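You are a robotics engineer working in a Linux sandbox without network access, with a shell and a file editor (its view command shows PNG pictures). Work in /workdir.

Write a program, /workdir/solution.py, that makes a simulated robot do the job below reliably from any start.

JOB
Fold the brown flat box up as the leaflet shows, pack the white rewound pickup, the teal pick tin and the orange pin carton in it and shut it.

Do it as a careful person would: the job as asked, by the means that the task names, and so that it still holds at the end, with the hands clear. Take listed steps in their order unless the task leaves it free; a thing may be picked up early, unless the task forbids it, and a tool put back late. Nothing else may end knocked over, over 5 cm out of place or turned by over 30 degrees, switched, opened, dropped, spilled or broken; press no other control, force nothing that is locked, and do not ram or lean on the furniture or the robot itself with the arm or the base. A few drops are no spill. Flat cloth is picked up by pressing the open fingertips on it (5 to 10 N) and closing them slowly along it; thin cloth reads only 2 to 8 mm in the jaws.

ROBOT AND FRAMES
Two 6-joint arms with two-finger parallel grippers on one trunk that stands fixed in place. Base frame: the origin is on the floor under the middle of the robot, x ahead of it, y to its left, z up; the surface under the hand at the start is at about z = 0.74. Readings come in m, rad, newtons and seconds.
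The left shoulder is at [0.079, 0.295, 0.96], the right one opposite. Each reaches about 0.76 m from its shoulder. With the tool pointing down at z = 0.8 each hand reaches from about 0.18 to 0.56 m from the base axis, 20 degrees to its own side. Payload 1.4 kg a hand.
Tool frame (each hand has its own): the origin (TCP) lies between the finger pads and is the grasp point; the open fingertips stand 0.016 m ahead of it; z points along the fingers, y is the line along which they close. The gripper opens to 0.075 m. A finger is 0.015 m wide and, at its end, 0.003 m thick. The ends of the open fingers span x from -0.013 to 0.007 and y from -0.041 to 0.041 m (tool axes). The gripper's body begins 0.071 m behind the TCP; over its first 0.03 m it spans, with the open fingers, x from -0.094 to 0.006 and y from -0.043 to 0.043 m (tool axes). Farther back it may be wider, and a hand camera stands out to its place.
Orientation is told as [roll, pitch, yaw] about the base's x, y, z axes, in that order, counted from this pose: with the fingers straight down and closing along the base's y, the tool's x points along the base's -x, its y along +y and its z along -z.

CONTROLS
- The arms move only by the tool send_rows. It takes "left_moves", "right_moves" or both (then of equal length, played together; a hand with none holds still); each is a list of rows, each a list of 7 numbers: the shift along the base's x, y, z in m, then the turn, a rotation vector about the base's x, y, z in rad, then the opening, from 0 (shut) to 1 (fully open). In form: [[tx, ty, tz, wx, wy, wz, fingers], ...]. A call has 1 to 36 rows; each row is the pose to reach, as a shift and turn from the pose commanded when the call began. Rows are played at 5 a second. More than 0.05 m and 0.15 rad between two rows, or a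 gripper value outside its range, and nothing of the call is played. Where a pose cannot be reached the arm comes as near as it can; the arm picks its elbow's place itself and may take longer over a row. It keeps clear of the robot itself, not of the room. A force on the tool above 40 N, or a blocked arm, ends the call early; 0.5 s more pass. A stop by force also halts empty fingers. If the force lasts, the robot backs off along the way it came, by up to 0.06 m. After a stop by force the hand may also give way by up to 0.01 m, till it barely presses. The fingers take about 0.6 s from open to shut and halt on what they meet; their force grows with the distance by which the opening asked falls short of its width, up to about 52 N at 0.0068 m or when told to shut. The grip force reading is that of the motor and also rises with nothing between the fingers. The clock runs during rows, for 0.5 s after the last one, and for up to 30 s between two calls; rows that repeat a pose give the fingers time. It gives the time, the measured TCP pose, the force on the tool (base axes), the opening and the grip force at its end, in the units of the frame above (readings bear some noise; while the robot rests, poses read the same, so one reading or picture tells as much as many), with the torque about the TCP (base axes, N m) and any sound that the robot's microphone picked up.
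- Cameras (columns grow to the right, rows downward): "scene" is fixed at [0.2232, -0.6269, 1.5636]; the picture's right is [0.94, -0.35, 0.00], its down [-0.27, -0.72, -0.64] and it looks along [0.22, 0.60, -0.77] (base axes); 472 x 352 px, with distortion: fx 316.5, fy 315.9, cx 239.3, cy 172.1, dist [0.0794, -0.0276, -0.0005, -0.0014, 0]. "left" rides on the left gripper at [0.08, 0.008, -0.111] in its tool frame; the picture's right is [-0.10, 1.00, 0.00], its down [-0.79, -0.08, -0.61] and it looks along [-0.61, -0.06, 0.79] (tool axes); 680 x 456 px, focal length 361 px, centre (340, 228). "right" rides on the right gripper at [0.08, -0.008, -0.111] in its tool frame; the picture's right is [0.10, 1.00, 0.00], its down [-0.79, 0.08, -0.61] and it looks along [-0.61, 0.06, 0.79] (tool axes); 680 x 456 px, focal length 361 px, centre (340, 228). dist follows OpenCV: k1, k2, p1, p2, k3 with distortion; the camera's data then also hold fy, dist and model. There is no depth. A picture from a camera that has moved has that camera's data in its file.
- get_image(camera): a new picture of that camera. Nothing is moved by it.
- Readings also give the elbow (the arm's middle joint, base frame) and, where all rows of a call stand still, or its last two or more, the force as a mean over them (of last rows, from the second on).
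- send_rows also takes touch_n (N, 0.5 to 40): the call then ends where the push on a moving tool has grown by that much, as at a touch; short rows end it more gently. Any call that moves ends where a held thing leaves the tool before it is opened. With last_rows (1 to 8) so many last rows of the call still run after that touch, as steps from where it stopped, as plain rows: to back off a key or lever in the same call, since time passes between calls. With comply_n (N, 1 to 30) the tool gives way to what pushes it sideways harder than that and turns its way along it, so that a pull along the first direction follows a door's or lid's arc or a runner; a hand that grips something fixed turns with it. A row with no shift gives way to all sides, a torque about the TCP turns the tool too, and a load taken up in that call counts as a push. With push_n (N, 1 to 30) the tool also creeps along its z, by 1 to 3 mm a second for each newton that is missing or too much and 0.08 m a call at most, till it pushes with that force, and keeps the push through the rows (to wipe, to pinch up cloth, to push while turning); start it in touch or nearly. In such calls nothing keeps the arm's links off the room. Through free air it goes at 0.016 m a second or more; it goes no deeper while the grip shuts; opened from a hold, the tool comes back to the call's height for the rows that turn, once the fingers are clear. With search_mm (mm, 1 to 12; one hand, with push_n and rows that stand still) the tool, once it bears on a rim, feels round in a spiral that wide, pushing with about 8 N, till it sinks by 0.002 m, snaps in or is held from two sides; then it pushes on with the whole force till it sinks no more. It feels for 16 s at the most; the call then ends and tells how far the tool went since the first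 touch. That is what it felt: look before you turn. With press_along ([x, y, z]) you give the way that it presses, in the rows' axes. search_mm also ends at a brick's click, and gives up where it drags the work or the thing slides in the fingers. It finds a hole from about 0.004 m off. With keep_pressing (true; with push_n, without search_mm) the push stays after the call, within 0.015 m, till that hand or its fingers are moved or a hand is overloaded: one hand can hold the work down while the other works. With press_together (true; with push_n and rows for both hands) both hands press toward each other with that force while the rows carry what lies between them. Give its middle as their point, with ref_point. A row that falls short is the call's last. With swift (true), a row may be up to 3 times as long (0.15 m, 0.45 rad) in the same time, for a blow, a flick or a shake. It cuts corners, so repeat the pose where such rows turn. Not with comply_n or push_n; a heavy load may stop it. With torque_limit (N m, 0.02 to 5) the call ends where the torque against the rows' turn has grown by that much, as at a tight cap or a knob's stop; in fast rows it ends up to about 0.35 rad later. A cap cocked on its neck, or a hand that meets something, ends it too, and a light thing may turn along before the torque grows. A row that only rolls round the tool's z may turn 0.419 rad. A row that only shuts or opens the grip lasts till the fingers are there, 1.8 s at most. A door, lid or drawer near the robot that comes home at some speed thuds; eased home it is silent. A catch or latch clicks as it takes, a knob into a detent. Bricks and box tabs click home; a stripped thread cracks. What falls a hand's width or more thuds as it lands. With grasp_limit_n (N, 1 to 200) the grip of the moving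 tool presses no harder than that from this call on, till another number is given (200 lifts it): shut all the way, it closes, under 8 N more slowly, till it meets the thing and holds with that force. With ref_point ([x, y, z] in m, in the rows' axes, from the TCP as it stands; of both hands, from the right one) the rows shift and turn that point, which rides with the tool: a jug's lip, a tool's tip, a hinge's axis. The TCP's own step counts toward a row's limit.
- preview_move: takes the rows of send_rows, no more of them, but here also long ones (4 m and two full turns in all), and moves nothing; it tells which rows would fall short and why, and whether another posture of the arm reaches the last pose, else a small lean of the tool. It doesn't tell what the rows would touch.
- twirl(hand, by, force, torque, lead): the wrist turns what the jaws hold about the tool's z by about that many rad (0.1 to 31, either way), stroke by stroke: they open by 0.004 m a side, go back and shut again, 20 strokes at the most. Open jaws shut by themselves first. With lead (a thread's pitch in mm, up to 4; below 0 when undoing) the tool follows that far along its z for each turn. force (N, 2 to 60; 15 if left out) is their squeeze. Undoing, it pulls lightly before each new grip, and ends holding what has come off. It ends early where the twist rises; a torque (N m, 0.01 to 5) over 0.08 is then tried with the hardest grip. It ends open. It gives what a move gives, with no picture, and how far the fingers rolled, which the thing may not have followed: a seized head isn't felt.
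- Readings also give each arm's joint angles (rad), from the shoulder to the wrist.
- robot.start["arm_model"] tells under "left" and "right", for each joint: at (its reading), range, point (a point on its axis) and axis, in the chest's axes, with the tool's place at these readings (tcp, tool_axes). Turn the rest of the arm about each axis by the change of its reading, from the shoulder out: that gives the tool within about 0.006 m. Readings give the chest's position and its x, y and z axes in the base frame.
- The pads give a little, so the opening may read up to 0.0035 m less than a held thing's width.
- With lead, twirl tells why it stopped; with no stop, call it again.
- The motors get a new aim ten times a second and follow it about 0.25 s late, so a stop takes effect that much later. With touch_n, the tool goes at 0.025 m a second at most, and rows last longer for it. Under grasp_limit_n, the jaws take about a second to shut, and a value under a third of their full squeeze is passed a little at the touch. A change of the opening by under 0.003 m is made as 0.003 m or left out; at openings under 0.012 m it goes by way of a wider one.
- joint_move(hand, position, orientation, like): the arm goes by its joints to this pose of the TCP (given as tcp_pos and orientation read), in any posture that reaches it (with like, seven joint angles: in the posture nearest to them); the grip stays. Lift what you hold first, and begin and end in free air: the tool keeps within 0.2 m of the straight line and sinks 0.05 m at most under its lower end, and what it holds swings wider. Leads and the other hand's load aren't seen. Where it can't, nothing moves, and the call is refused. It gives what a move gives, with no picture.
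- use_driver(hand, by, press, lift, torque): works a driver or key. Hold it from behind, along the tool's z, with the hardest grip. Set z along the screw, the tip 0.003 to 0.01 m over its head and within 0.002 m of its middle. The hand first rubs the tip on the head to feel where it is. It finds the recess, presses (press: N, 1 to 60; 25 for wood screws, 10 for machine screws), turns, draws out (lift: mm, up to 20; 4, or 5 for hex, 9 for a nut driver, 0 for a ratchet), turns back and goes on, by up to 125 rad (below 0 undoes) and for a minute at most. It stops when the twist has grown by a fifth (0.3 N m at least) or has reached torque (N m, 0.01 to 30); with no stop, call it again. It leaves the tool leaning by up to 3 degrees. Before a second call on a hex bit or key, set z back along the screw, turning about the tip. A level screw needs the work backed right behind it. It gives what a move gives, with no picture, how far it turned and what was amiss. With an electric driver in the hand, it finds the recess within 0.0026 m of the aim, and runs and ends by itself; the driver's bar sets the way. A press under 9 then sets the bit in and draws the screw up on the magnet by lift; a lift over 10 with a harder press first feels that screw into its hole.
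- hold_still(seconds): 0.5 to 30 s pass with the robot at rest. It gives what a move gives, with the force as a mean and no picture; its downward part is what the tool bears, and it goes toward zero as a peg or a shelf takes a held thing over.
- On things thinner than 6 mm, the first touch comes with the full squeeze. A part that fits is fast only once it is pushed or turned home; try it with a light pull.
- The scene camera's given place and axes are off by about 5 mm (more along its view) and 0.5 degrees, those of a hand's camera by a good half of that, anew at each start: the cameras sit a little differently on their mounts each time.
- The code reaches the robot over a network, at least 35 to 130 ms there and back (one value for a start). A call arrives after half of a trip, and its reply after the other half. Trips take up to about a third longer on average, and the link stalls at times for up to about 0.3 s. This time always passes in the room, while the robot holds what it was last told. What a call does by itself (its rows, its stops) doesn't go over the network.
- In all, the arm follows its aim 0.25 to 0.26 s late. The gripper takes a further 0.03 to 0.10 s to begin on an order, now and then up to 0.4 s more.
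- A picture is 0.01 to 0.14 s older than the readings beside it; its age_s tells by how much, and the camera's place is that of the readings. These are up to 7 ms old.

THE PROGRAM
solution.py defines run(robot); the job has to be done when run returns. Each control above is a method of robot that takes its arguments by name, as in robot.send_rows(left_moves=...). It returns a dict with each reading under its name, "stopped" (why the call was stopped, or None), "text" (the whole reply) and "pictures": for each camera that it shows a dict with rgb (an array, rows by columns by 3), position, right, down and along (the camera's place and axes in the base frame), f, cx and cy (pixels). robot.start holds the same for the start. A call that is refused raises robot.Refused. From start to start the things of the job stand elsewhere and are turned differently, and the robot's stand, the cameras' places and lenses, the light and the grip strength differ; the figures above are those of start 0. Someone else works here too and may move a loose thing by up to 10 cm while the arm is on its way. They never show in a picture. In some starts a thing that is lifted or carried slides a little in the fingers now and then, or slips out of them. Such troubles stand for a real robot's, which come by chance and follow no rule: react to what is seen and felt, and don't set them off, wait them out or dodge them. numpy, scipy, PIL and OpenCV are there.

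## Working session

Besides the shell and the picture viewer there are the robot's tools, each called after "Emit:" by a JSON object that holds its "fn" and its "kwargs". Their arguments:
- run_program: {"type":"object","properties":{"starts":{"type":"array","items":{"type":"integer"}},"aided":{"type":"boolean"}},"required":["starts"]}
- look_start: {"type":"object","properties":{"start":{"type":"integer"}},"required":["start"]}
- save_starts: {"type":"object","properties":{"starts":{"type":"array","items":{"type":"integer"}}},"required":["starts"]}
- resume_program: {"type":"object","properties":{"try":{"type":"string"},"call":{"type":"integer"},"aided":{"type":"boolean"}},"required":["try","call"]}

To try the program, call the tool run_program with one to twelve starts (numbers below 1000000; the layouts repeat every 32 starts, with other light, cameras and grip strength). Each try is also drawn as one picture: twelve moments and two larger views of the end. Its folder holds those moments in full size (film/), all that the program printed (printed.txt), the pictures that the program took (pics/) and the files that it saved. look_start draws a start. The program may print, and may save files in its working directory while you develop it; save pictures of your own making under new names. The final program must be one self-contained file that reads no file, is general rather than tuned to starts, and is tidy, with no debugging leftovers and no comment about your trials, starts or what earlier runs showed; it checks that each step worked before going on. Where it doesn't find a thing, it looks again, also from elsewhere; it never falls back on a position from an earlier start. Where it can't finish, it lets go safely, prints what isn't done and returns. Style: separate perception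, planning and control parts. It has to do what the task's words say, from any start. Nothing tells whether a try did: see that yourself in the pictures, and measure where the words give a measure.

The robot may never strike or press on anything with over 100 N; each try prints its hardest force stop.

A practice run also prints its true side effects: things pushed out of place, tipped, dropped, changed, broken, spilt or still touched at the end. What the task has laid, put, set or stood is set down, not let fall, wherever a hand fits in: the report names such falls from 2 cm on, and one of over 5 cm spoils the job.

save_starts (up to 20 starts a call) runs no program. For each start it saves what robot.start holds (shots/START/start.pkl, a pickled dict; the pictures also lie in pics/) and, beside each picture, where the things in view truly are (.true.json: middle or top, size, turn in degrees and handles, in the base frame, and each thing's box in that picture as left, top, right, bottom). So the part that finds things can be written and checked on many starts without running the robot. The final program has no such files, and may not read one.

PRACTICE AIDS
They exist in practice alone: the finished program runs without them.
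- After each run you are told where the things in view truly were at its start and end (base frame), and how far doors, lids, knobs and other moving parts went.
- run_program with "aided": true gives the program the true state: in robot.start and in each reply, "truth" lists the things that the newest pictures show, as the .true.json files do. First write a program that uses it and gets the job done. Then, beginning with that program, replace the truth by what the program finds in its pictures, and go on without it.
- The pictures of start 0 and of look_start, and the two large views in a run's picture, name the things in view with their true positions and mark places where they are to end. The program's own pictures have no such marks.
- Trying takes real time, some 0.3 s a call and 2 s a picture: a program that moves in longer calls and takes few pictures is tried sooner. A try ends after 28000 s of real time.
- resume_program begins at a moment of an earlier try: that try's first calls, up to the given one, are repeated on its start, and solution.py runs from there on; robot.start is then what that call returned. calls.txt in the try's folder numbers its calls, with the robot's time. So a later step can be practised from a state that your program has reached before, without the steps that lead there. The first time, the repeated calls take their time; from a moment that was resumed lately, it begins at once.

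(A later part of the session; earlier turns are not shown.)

```bash
cd /workdir; cat dev/p3_job.py
```

```text
from p2_ctl import *  # DEV
# ============================================================================
# Planning: hand paths in the box's frame, in mm, degrees and newtons
# ============================================================================

SIDE_OF = {"left": -1, "right": 1}
OTHER = {"left": "right", "right": "left"}
SHUT_FINGERS = finger_edges()
UPRIGHT = 91.0
EDGE_PRESS = 13.0


def cos_sin(degrees):
    return np.cos(degrees * DEG), np.sin(degrees * DEG)


def parked(hand):
    side = SIDE_OF[hand]
    return Way(hand_pose((0.29, -side * 0.32, 0.94), side * 0.3), 0.0)


def within_reach(chain, view, resort):
    """The pose nearest to a view, on the way to a comfortable one, that the arm reaches."""
    poses = [blend(view, resort, share) for share in np.arange(0, 1.01, 0.05)]
    return poses[int(np.argmax(chain.slack(np.array(poses)) > 0.015))]


def survey_views(chain, hand, centre):
    """Views of the blank and of the table round it, in postures that differ in every joint."""
    out = -SIDE_OF[hand]
    x, y = np.clip(centre[0], 0.35, 0.47), centre[1]
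    views = [hand_pose((x - 0.07, y + out * 0.03, 0.92)),
             hand_pose((x - 0.06, y + out * 0.03, 0.87), -out * 0.3, (-0.35, 0)),
             hand_pose((x - 0.04, y - out * 0.04, 0.87), out * 0.7, (0, out * 0.3)),
             hand_pose((x - 0.03, y + out * 0.10, 0.89), -out * 0.9, (0, out * 0.15)),
             hand_pose((x + 0.03, y + out * 0.08, 0.89), -out * 1.5),
             hand_pose((x - 0.10, y + out * 0.19, 0.92), -out * 0.1, (0.3, 0))]
    return [Way(within_reach(chain, view, hand_pose((0.33, out * 0.2, 0.9))), OPENING) for view in views]


def box_view(chain, hand, box, spot):
    """A view across the box from the hand's own side, with the fingertips at a spot (mm)."""
    out = -SIDE_OF[hand]
    tip = apply(box, np.array(spot) * MM * (-out * np.sign(-box[1, 0]), 1, 1))
    view = hand_pose(tip, wrap(yaw_of(box) + np.pi / 2, np.pi) - out * np.pi / 2)
    return Way(within_reach(chain, view, hand_pose((0.34, out * 0.15, tip[2]), -out * 1.0)), 0.0)


def table_view(chain, hand, point):
    """A view of the table round a point."""
    outward = unit((point - chain.points[0]) * (1, 1, 0))
    view = hand_pose((*(point - 0.03 * outward)[:2], TABLE_Z + 0.18), np.arctan2(outward[1], outward[0]))
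    resort = hand_pose((*(chain.points[0] + 0.33 * outward)[:2], TABLE_Z + 0.18), yaw_of(view) + np.pi, -0.2 * outward[:2])
    return Way(within_reach(chain, view, resort), 0.0)


class Site:
    """The box's place, with an extra lean of the hand toward its shoulder for a longer reach."""

    def __init__(self, box, ease=(0.0, 0.0)):
        self.box, self.ease = box, np.array(ease, float)

    def way(self, tip, heading=0.0, lean=(0.0, 0.0), effort=(0.0, 0.0, 0.0), width=0.0, finger=0.0, tilt=0.0):
        """A waypoint for a fingertip. At heading 0 the fingers' slanted edges face the lid.

        After its lean, the hand's top is tilted toward the box's front.
        """
        tip = np.array(tip) * MM
        hand = about(tip, tilt * DEG * X) @ hand_pose(tip, (heading + 90) * DEG, (self.ease + lean) * DEG, finger * MM)
        return Way(self.box @ hand, width * MM, self.box[:3, :3] @ np.array(effort, float))

    def lifted(self, height):
        return Site(pose(height * MM * Z) @ self.box, self.ease)

    def tip_of(self, arm, finger=0.0):
        return apply(inverse(self.box) @ arm.tool, TIP + finger * MM * Y) / MM

    def against(self, name, angles, spot, heading=0.0, lean=(0.0, 0.0), push=0.0, gap=0.0):
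        """The shut fingers on a panel's outer face, with their tips over a spot of the flat blank."""
        frame = panel_frames({key: angle * DEG for key, angle in angles.items()})[name]
        tip, inward = apply(frame, np.array([*spot, 0.0]) * MM) / MM, frame[:3, 2]
        fingers = apply(self.way(tip, heading, lean).pose, SHUT_FINGERS)
        shift = min(outer_gap(name, self.box @ frame, fingers) / MM, 0.0) - gap
        return self.way(tip + shift * inward, heading, lean, push * inward)


def raised(way, height):
    return Way(pose(height * MM * Z) @ way.pose, way.width)


def steps(first, last, size):
    return np.linspace(first, last, int(round(abs(last - first) / size)) + 1)


class Hold:
    """The other hand's shut fingers, which press the box on the mat and lean away from the working hand."""

    SPOTS = {  # step: spot, force, heading, lean outward and forward
        "side": ((50, 0, 2), 20, 0, (20, 0)),
        "front ear": ((55, 140, 2), 12, 0, (20, -10)),
        "back ear": ((55, -10, 2), 12, 0, (20, 0)),
        "catch": ((25, 5, 2), 22, 30, (25, 0)),
        "roll": ((40, 16, 2), 18, 32, (25, 0)),
        "wing": ((50, 150, 2), 20, 0, (20, -22)),
        "shut": ((89, -54, 46), 16, -45, (33, -12)),
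    }

    def __init__(self, site, hand, step):
        (x, y, self.level), self.force, heading, lean = self.SPOTS[step]
        side = SIDE_OF[hand]
        self.site, self.hand, self.spot = site, hand, np.array([side * x, y])
        self.heading, self.lean = side * heading, (side * lean[0], lean[1])

    def over(self, height, shift=(0.0, 0.0)):
        return self.site.way((*(self.spot + shift), height), self.heading, self.lean)

    def down(self, counter=(0.0, 0.0)):
        return self.site.way((*self.spot, self.level), self.heading, self.lean, (*counter, -self.force))


class Flap:
    """A side or a wing that lies flat, to be folded up and over by one hand's shut fingers."""

    KINDS = {  # hinge, depth, the crease's moment, the angle at which the catch ends, the peak, the usual lean
        "side": ((96.5, 0), 43.4, 180, 42, 160, 0),
        "wing": ((92, 166), 35.5, 220, 54, 166, -22),
    }

    def __init__(self, site, hand, kind):
        hinge, self.depth, self.moment, self.catch, self.peak, lean = self.KINDS[kind]
        self.site, self.lean = site, np.array([0, lean])
        self.hinge, self.inward = np.array([SIDE_OF[hand] * hinge[0], hinge[1], 1.5]), -SIDE_OF[hand] * X

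    def way(self, ahead, up, lean=0.0, effort=(0.0, 0.0)):
        return self.site.way(self.hinge + ahead * self.inward + up * Z, 0.0, self.lean - lean * self.inward[:2],
                             effort[0] * self.inward + effort[1] * Z)

    def place_of(self, arm):
        offset = self.site.tip_of(arm) - self.hinge
        return offset @ self.inward, offset[2]

    def gap(self, arm):
        """How far the fingertips are short of where they would be if they pressed on the flat panel's edge."""
        return 3.5 - self.depth - self.place_of(arm)[0]

    def sliding(self, gap, up, press=0.0, down=0.0):
        """The upright fingers beside the flat panel's edge."""
        return self.way(3.5 - self.depth - gap, up, 0, (press, -down))

    def caught(self, start, angle):
        """The free edge sticks to the fingertips by friction and goes with them along its arc."""
        c, s = cos_sin(angle)
        lift, press = self.moment / self.depth * min(1.0, angle / 20), EDGE_PRESS - 1
        return self.way(start[0] + self.depth * (1 - c), start[1] + self.depth * s, 0,
                        (press * c + lift * s, lift * c - press * s))

    def on_edge(self, angle, press, share=1.0, lean=28.0, above_tip=8.0):
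        """The free edge rests on the leaning fingers' face, pressed toward the hinge so that it doesn't slip."""
        (c, s), (lean_c, lean_s) = cos_sin(angle), cos_sin(lean)
        half, lift = 2.5 + 0.16 * above_tip, share * self.moment / self.depth
        return self.way(-self.depth * c - 1.5 * s + above_tip * lean_s - half * lean_c,
                        self.depth * s - 1.5 * c - above_tip * lean_c - half * lean_s,
                        lean, (lift * s + press * c, lift * c - press * s))

    def on_face(self, angle, push=0.0):
        """The fingertips push on the outer face."""
        c, s = cos_sin(angle)
        lean, radius = np.interp(angle, [80, 110], [28, 10]), self.depth - 9
        stand_off = 1.5 + 2.5 * abs(cos_sin(angle + lean - 90)[0])
        return self.way(-radius * c - stand_off * s, radius * s - stand_off * c, lean, (push * s, push * c))

    def hook_and_turn(self):
        """Gets under the edge that stays raised after the catch, and takes it far past upright."""
        push = 0.65 * self.moment / (self.depth - 9)
        return ([self.sliding(11, 0.6 * self.depth), self.way(-self.depth - 10, 4, 28), self.on_edge(16, 0, 0)]
                + [self.on_edge(angle, np.interp(angle, [20, 65], [6, 0])) for angle in steps(20, 75, 7)]
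                + [self.on_face(angle, push) for angle in steps(80, 130, 12)]
                + [self.on_face(angle, np.interp(angle, [130, self.peak], [4, 14])) for angle in steps(135, self.peak, 6)])

    def let_back(self):
        return [self.on_face(angle) for angle in steps(self.peak - 10, 70, 20)] + [self.way(-25, 75, 20)]


def ear_way(site, hand, stroke, angle, push=0.0):
    """The shut fingers low on a standing ear, leaning away from it so that they don't tilt the side.

    The wrist can't follow a front ear in one go, so that takes a first and a second stroke.
    """
    side, end = SIDE_OF[hand], stroke.split()[0]
    if end == "back":
        heading, lean = 0.0, (side * np.interp(angle, [60, 120], [24, -4]), 0.0)
    else:
        c, s = cos_sin(max(angle, 0))
        heading = -side * np.clip(angle, 0, 40) if stroke == "front first" else side * min(180 - angle, 130)
        slope = 20 if stroke == "front first" else np.interp(angle, [2, 20, 50, 90], [35, 30, 18, 14])
        lean = (side * slope * c, -slope * s)
    return site.against(f"{hand} {end} ear", {f"{hand} side": 88, f"{hand} {end} ear": angle},
                        (side * 108, 91 if end == "back" else -92), heading, lean, push)


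class Front:
    """The front wall with its top and the inner wall, which are raised together and then rolled in."""

    HINGE, MOMENT = -56.6, 330.0
    EDGE = np.array([89.5, -138.0])

    def __init__(self, site, hand):
        self.site, self.side = site, SIDE_OF[hand]
        self.inward = -self.side * X

    def by_edge(self, gap, y, z, press, lift=(0.0, 0.0), heading=-8.0, lean=0.0):
        return self.site.way((self.side * (self.EDGE[0] + gap), y, z), self.side * heading, (self.side * lean, 0),
                             (-self.side * press, *lift))

    def gap(self, arm):
        """How far the fingertips are short of where they would be if they pressed on the inner wall's side edge."""
        return self.side * self.site.tip_of(arm)[0] - self.EDGE[0]

    def sliding(self, gap, up, press=0.0, down=0.0):
        """The upright fingers beside the inner wall's side edge."""
        return self.by_edge(gap, self.EDGE[1], up, press, (0, -down))

    def caught(self, start, angle, press=EDGE_PRESS, away=0.0):
        """That edge sticks to the fingers by friction and goes with them along its arc."""
        (c, s), radius = cos_sin(angle), self.HINGE - start[1]
        lift = self.MOMENT / radius * min(1.0, angle / 20) * (press > 0)
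        return self.by_edge(abs(start[0]) - self.EDGE[0] + away, self.HINGE - radius * c, start[2] + radius * s, press,
                            (lift * s, lift * c))

    def hooked(self, angle, press=8.0, away=0.0):
        """The raised edge rests on the leaning fingers, well above their tips."""
        (c, s), radius = cos_sin(angle), 70
        lift = self.MOMENT / radius * np.interp(angle, [14, 35], [0, 1]) * (press > 0)
        return self.by_edge(away, self.HINGE - radius * c - 14, radius * s - 11, press, (lift * s, lift * c), 0, 25)

    def behind(self, y, z, effort=(0.0, 0.0), width=0.0):
        """The jaws across the wall, with the tip of the finger that is nearer to the lid at a point."""
        return self.site.way((self.side * 36, y, z), self.side * 90, (self.side * 20, 0), (0, *effort), width,
                             -self.side * width / 2)

    def pushed_up(self, angle, push=0.0):
        c, s = cos_sin(angle)
        return self.behind(self.HINGE - 91 * c - 1.5 * s - 4.7, 91 * s - 1.5 * c - 12, (push * s, push * c))

    def rolled(self, roll, push, slack=None):
        """A fingertip on the inner wall's face. With slack, the other finger is that far from the front wall."""
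        top = min(max(roll / 2, roll - 12), 90)
        frame = panel_frames({"front": 91 * DEG, "top": top * DEG, "inner": (roll - top) * DEG})["inner"]
        _, y, z = apply(frame, np.array([0, -139.5, 0]) * MM) / MM
        y -= 2.5 * np.clip((100 - roll) / 20, 0, 1)
        effort = push * frame[1:3, 2] * (np.clip((90 - roll) / 30, 0, 1), 1)
        return self.behind(y, z, effort, 0.0 if slack is None else max(0.0, y + 58.1 + slack))

    def astride(self, z, width, down_force=0.0):
        return self.behind(-53.2 + width / 2, z, (0, -down_force), width)


def clamp_way(site, hand, height, width, down_force=0.0):
    """The jaws across the finished front wall, near the hand's own end of it."""
    side = SIDE_OF[hand]
    return site.way((side * 62, -53.2, height), side * 90, (side * 28, 0), (0, 0, -down_force), width)


def carrying_way(site, hand, height, width):
    """The jaws across the standing side that is at the hand's own end of the box."""
    return site.way((SIDE_OF[hand] * 96.5, 8, height), width=width)


def ready_way(box, hand):
    """Beside the box and well above it, from where the hand can go to any step."""
    return Site(box).way((SIDE_OF[hand] * 190, -20, 125), 0, (SIDE_OF[hand] * 15, -8))


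def folded(name, point, **angles):
    """Where a point of the flat blank goes when the given folds are made."""
    return apply(panel_frames({key: angle * DEG for key, angle in angles.items()})[name], np.array(point) * MM) / MM


def backed_off(way, distance):
    return Way(way.pose @ pose(-distance * MM * Z), way.width, way.effort)


class Lid:
    """The back wall with the lid and its flap."""

    def __init__(self, site, hand):
        self.site, self.side = site, SIDE_OF[hand]

    def by_wing(self, angle, width, lift=0.0, out=0.0):
        """The jaws across a standing wing, which pivots in them while it is carried round the back wall's foot."""
        c, s = cos_sin(angle)
        return backed_off(self.site.way(folded("lid", (self.side * 88, 165, 17), back=angle), 0, (-self.side * 8, 0),
                                        (0, -lift * s, lift * c), width, tilt=20 + 0.4 * angle), out)

    def by_flap(self, back, lid, flap, width, out=0.0):
        """The jaws on the flap's faces, coming in aslant from the hand's side."""
        tip = folded("flap", (self.side * 42, 211, 1.5), back=back, lid=lid, flap=flap)
        return backed_off(self.site.way(tip, self.side * 90, (self.side * 40, 0), width=width,
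                                        tilt=back + lid + flap - 90), out)

    def rear_finger(self, tip, tilt, width, effort=(0.0, 0.0, 0.0)):
        return self.site.way((self.side * 12, *tip[1:]), self.side * 90, (self.side * 22, 0), effort, width,
                             -self.side * width / 2, tilt)

    def pushed_over(self, back, lid, flap, push=0.0, gap=0.0):
        """The rear finger behind the lid, with the flap between the open jaws."""
        slope = back + lid
        tilt = np.interp(slope, [45, 80, 115, 148], [22, 10, 10, -8])
        ridge, end = (folded(name, (0, y, 0), back=back, lid=lid, flap=flap) for name, y in (("lid", 202.6), ("flap", 238.2)))
        behind = np.array([0, *cos_sin(tilt)])
        tip = ridge - np.interp(slope, [100, 145], [16, 42]) * np.array([0, *cos_sin(max(slope, 90 + tilt))])
        tip += (max((end - tip) @ behind, 0.0) + gap) * behind
        c, s = cos_sin(slope)
        return self.rear_finger(tip, tilt, 75, (0, -push * s, push * c))

    def touched(self, arm):
        """The lid's angle and the spot on it, judged by the rear fingertip that rests there."""
        _, y, z = self.site.tip_of(arm, -self.side * arm.width / MM / 2) - folded("lid", (0, 99.8, 1.5), back=UPRIGHT)
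        radius = np.hypot(y, z)
        return np.arctan2(z, y) / DEG + 1.5 / radius / DEG - UPRIGHT, 99.8 + radius

    def pressed(self, spot, lid, tilt, width, effort=(0.0, 0.0)):
        """The rear fingertip on a spot of the lid."""
        return self.rear_finger(folded("lid", (0, spot, 0), back=UPRIGHT, lid=lid), tilt, width, (0, *effort))

    def tucking(self, spot, lid, flap, inward):
        """The rear fingertip holds the lid down while the front one pushes the flap toward the inside."""
        _, behind, above = (folded("flap", (0, 230.6, 0), back=UPRIGHT, lid=lid, flap=flap)
                            - folded("lid", (0, spot, 0), back=UPRIGHT, lid=lid))
        return self.pressed(spot, lid, -np.arctan2(above, -behind) / DEG, np.hypot(behind, above), (inward, -1.5))

    def lag(self, arm):
        """How far the hand is short of its aim toward the inside."""
        return (inverse(self.site.box)[:3, :3] @ (apply(arm.aim, TIP) - apply(arm.tool, TIP)))[1] / MM


def key_ways(step, site, hand):
    """The waypoints that bound what the working hand does in a step."""
    if step in Flap.KINDS:
        flap = Flap(site, hand, step)
        return [flap.sliding(11, -4), flap.sliding(0, 0, EDGE_PRESS, 5), flap.way(-flap.depth - 10, 4, 28),
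                flap.on_face(130), flap.on_face(flap.peak, 14)]
    if step == "front ear":
        return ([ear_way(site, hand, "front first", angle) for angle in (-54, 10, 72)]
                + [ear_way(site, hand, "front second", angle) for angle in (2, 50, 90, 148)])
    if step == "back ear":
        return [ear_way(site, hand, "back", angle) for angle in (-50, 0, 60, 100, 143)]
    front, lid = Front(site, hand), Lid(site, hand)
    if step == "catch":
        return [front.sliding(11, -4), front.sliding(11, 60), front.sliding(0, 0, EDGE_PRESS, 5),
                front.hooked(13, 0, 16), front.hooked(13), front.hooked(84)]
    if step == "roll":
        return [front.pushed_up(33), front.pushed_up(60), front.rolled(50, 0), front.astride(20, 0, 20)]
    if step == "back":
        return [lid.by_wing(0, 34), lid.by_wing(50, 0), lid.by_wing(102, 0), lid.by_flap(44, 0, 66, 54, 70),
                lid.by_flap(44, 0, 46, 54), lid.by_flap(34, 0, 120, 0)]
    if step == "shut":
        return [lid.pushed_over(41, 0, 68, gap=14), lid.pushed_over(90, 12, 68), lid.pushed_over(90, 56, 68),
                lid.tucking(165, 76, 118, 0), lid.pressed(165, 90, -7, 62)]
    return [carrying_way(site, hand, 22, 0)]


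def holding_ways(step, site, hand):
    return [clamp_way(site, hand, 16, 0)] if step == "back" else [Hold(site, hand, step).down()]


class Role:
    """What one hand has to reach in a step, and the extra leans with which the step still works."""

    LEANS = {  # step: leans outward and toward the lid, and how much they bother
        "side": ([(0, lean) for lean in (0, -8, 8, -16, 16, -24, 24, -32)], 0.5),
        "wing": ([(0, lean) for lean in (0, -7, 8, -13, 16)], 0.7),
        "front ear": ([(0, 0), (0, -7), (0, 7), (7, 0), (0, -13), (7, -7)], 2.0),
        "back ear": ([(0, 0), (0, -7), (7, 0), (0, -13), (7, -7), (7, -14)], 2.0),
        "catch": ([(0, lean) for lean in (0, 8, -8, 15, -15)], 1.5),
        "roll": ([(0, 0), (7, 0), (-7, 0)], 1.5),
        "carry": ([(0, lean) for lean in (0, -8, 8, -16, 16, -24, 24, -32)], 0.15),
        "hold": ([(out, lean) for out in (0, 9) for lean in (0, -8, 8, -16, 16, -24)], 0.25),
    }

    def __init__(self, step, hand, holding=False):
        leans, bother = self.LEANS.get("hold" if holding and step not in ("back", "shut") else step, ([(0, 0)], 0))
        self.hand, self.eases = hand, np.array(leans) * (SIDE_OF[hand], 1)
        self.bother = bother * dot(self.eases, self.eases) / 100
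        ways = [(holding_ways if holding else key_ways)(step, Site(np.eye(4), ease), hand) for ease in self.eases]
        self.poses = np.array([[way.pose for way in some] + [way.strained() for way in some if way.effort.any()]
                               for some in ways])
        points = np.concatenate([apply(way.pose, hand_points(way.width)) for way in ways[0]])
        outside = (np.abs(points[:, 0]) > 0.09) | (np.abs(points[:, 1] - 0.04) > 0.14)
        self.points = np.r_[[[0, 0, 0.1]], lowest_of(points[outside & (points[:, 2] < 0.13)], 12 * MM)]

    def costs(self, chains, boxes):
        """For each pose of the box and each lean, how awkward the role is."""
        slack = chains[self.hand].slack(boxes[:, None, None] @ self.poses).min(-1)
        return self.bother + shortfall(slack, 12 * MM)

    def site(self, chains, *boxes):
        return Site(boxes[0], self.eases[self.costs(chains, np.array(boxes)).max(0).argmin()])


def shortfall(margin, wanted):
    return (np.maximum(wanted - margin, 0) / (4 * MM)) ** 2


def lowest_of(points, cell):
    points = points[points[:, 2].argsort()]
    return points[np.unique(np.round(points[:, :2] / cell), axis=0, return_index=True)[1]]


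@lru_cache(None)
def roles_of(step, hand):
    """The working hand's role in a step, and the other hand's."""
    return (Role(step, hand),) if step == "carry" else (Role(step, hand), Role(step, OTHER[hand], True))


def box_points(angles, spacing):
    """Points all over the box's panels, in its frame."""
    frames, points = panel_frames({name: angle * DEG for name, angle in angles.items()}), []
    for name, panel in PANELS.items():
        low, high = panel.outline.min(0) / MM, panel.outline.max(0) / MM
        grid = block((*low, 1.5), (*high, 1.5), spacing)
        middle = panel.outline.mean(0)
        points.append(apply(frames[name], grid[within(middle + 1.001 * (panel.outline - middle), grid)]))
    return np.concatenate(points)


class Layout:
    """What lies round the box, and where the box should lie so that the arms can do the steps to come."""

    ITEM_HEIGHT = 18 * MM
    CARRY_COST = 6.0

    def __init__(self, chains, table, items):
        self.chains, self.table = chains, table
        self.to_fixed = (distance_transform_edt(~table.taken) - distance_transform_edt(table.taken)) * table.CELL
        self.to_items = np.min([np.ones(table.taken.shape)] + [ITEMS[name].distance(apply(inverse(place), table.ground))
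                                                              for name, place in items.items()], 0)

    def room(self, frames, points):
        """For each frame, how far its points stay from the items and from all else, which slopes up from its foot."""
        placed = frames[:, :3, :3] @ points.T + frames[:, :3, 3:]
        cells = tuple(np.moveaxis(self.table.cells(placed.swapaxes(1, 2)), -1, 0))
        over = placed[:, 2] - TABLE_Z - self.ITEM_HEIGHT
        return np.minimum(self.to_fixed[cells] + np.maximum(over, 0) / 2, np.maximum(self.to_items[cells], over)).min(1)

    def step_costs(self, boxes, steps, hand):
        return sum(role.costs(self.chains, boxes).min(1) + shortfall(self.room(boxes, role.points), 8 * MM)
                   for step in steps for role in roles_of(step, hand))

    def better_hand(self, box, *steps):
        return min(HANDS, key=lambda hand: self.step_costs(box[None], steps, hand)[0])

    def lying_costs(self, boxes, outline):
        """The box has to lie clear of other things, with its whole floor on the table."""
        corners = boxes[:, 0] @ np.array([(96.5, -56.6, 0, 1000), (-96.5, -56.6, 0, 1000)]).T * MM
        return shortfall(corners.min(1) - self.table.edge, 2 * MM) + shortfall(self.room(boxes, outline), 13 * MM)

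    def stage_costs(self, boxes, stages):
        """Each stage is some steps and the hands of which one is to do them. Later ones count less."""
        costs = [np.min([self.step_costs(boxes, steps, hand) for hand in hands], 0) for steps, hands in stages]
        return costs[0] + 0.5 * sum(np.minimum(cost, 2 * self.CARRY_COST) for cost in costs[1:])

    def carry_costs(self, box, boxes, hand):
        grip = roles_of("carry", hand)[0]
        way = np.linalg.norm(boxes[:, :2, 3] - box[:2, 3], axis=1) + 0.15 * np.linalg.norm(boxes[:, 0, :2] - box[0, :2], axis=1)
        return np.maximum(grip.costs(self.chains, boxes), grip.costs(self.chains, box[None])).min(1) + way / 0.04

    def best_place(self, box, angles, stages, carriers):
        """The pose to take the box to and the hand that does it, or None if it lies well enough."""
        outline = lowest_of(box_points(angles, 10), 16 * MM)
        staying = (self.lying_costs(box[None], outline) + self.stage_costs(box[None], stages))[0]
        if staying < self.CARRY_COST:
            return None
        best = np.array([0.38, box[1, 3], -90 * DEG])
        for spacing, counts in (((0.02, 0.02, 10 * DEG), (6, 7, 5)), ((0.007, 0.007, 3 * DEG), (2, 2, 2))):
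            grid = np.meshgrid(*[np.arange(-count, count + 1) for count in counts])
            places = best + np.stack(grid, -1).reshape(-1, 3) * spacing
            boxes = np.array([on_table(*place) for place in places])
            costs = self.lying_costs(boxes, outline)
            chosen = costs < max(25, np.sort(costs)[20])
            places, boxes = places[chosen], boxes[chosen]
            carrying = np.array([self.carry_costs(box, boxes, hand) for hand in carriers])
            costs = costs[chosen] + self.stage_costs(boxes, stages) + carrying.min(0) + self.CARRY_COST
            best = places[costs.argmin()]
        return (on_table(*best), carriers[carrying[:, costs.argmin()].argmin()]) if costs.min() < staying else None


class Packing:
    """How a hand takes an item from where it lies to its own place in the box."""

    PLACES = {"carton": (-12, 5), "tin": (46, 4), "pickup": (-56, 6)}
    TIP_HEIGHT = 4 * MM
    PICK_PLAY, PUT_PLAY = 26 * MM, 8 * MM

    def __init__(self, layout, box, angles, name, packed):
        self.layout, self.box, self.name, self.item = layout, box, name, ITEMS[name]
        walls = box_points(angles, 3)
        others = [apply(place, ITEMS[other].surface()) for other, place in packed.items()]
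        self.obstacles = cKDTree(np.concatenate([apply(box, walls[walls[:, 2] > 2 * CARD])] + others))
        self.slot = box @ pose((*np.array(self.PLACES[name]) * MM, CARD), turn(90 * DEG * Z))

    def grasps(self):
        """The ways to hold the item: how awkward each is, the opening, and the tool's poses that are alike."""
        round_item = self.item.length == self.item.width
        for across, width in [(0, self.item.width)] + [(90, self.item.length)] * (self.name == "carton"):
            for lean, cant in product((0, 10, 18, 26, 35, -10), (0, -7, 7)):
                tool = hand_pose(self.TIP_HEIGHT * Z, 0.0, (-lean * DEG, cant * DEG))
                turns = np.arange(across, 360, 20 if round_item else 180) * DEG
                yield ((lean / 20) ** 2 + (cant / 4) ** 2 + across / 90, width * MM,
                       np.array([pose(rotation=turn(angle * Z)) @ tool for angle in turns]))

    def clearance(self, tools, points):
        placed = (tools[:, :3, :3] @ points.T + tools[:, :3, 3:]).swapaxes(1, 2)
        gaps = self.obstacles.query(placed, distance_upper_bound=20 * MM)[0].min(1) - CARD / 2
        return np.minimum(gaps, self.layout.room(tools, points))

    def pose_costs(self, hand, tools, width, wanted):
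        chain = self.layout.chains[hand]
        costs = shortfall(np.minimum(chain.slack(tools), chain.slack(pose(60 * MM * Z) @ tools)), 12 * MM)
        reached = costs < 10
        points = hand_points(width)
        costs[reached] += 3 * shortfall(np.minimum(*(self.clearance(pose(height * MM * Z) @ tools[reached], points)
                                                     for height in (0, 45))), wanted)
        rest = ready_way(self.box, hand).pose[:3, 0]
        return np.where(reached, costs + 0.5 * (1 - tools[:, :3, 0] @ rest), np.inf)

    def route(self, hand, pick, put, width):
        """The lowest way from pick to put that is clear, or None."""
        side = SIDE_OF[hand]
        beside = apply(self.box, np.array([side * 175, -10, 0]) * MM)
        load = apply(inverse(put) @ self.slot, self.item.surface())
        points = np.r_[hand_points(width), load]
        for (low, high), turned in product(((28, 58), (60, 60), (125, 125)), (0.5, 0.0, 1.0)):
            via = blend(pick, put, turned)
            via[:3, 3] += beside + (self.TIP_HEIGHT + high * MM) * Z - apply(via, TIP)
            poses = [pose(low * MM * Z) @ pick, via, pose((high * MM - CARD) * Z) @ put]
            tools = np.array([blend(a, b, share) for a, b in zip(poses, poses[1:]) for share in np.linspace(0, 1, 10)])
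            if self.layout.chains[hand].slack(tools).min() > 0 and self.clearance(tools, points).min() > 6 * MM:
                return poses
        return None

    def plan(self, place):
        """The hand, the opening, the tool's poses at both ends and the route between them."""
        options = []
        for hand, (bother, width, tools) in product(HANDS, self.grasps()):
            picks, puts = place @ tools, self.slot @ tools
            pick_costs = self.pose_costs(hand, picks, min(width + self.PICK_PLAY, OPENING), 8 * MM)
            if np.isfinite(pick_costs).any():
                put_costs = self.pose_costs(hand, puts, width + self.PUT_PLAY, 7 * MM)
                options += [(bother + pick_costs[i] + put_costs[k], hand, width, picks[i], puts[k])
                            for i in pick_costs.argsort()[:2] for k in put_costs.argsort()[:2]]
        for cost, hand, width, pick, put in sorted(options, key=lambda option: option[0])[:25]:
            route = self.route(hand, pick, put, width) if cost < 40 else None
            if route:
                self.cost = cost  # DEV
                return hand, width, pick, put, route
        raise GiveUp(f"no hand can take the {self.name} from where it lies")
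```

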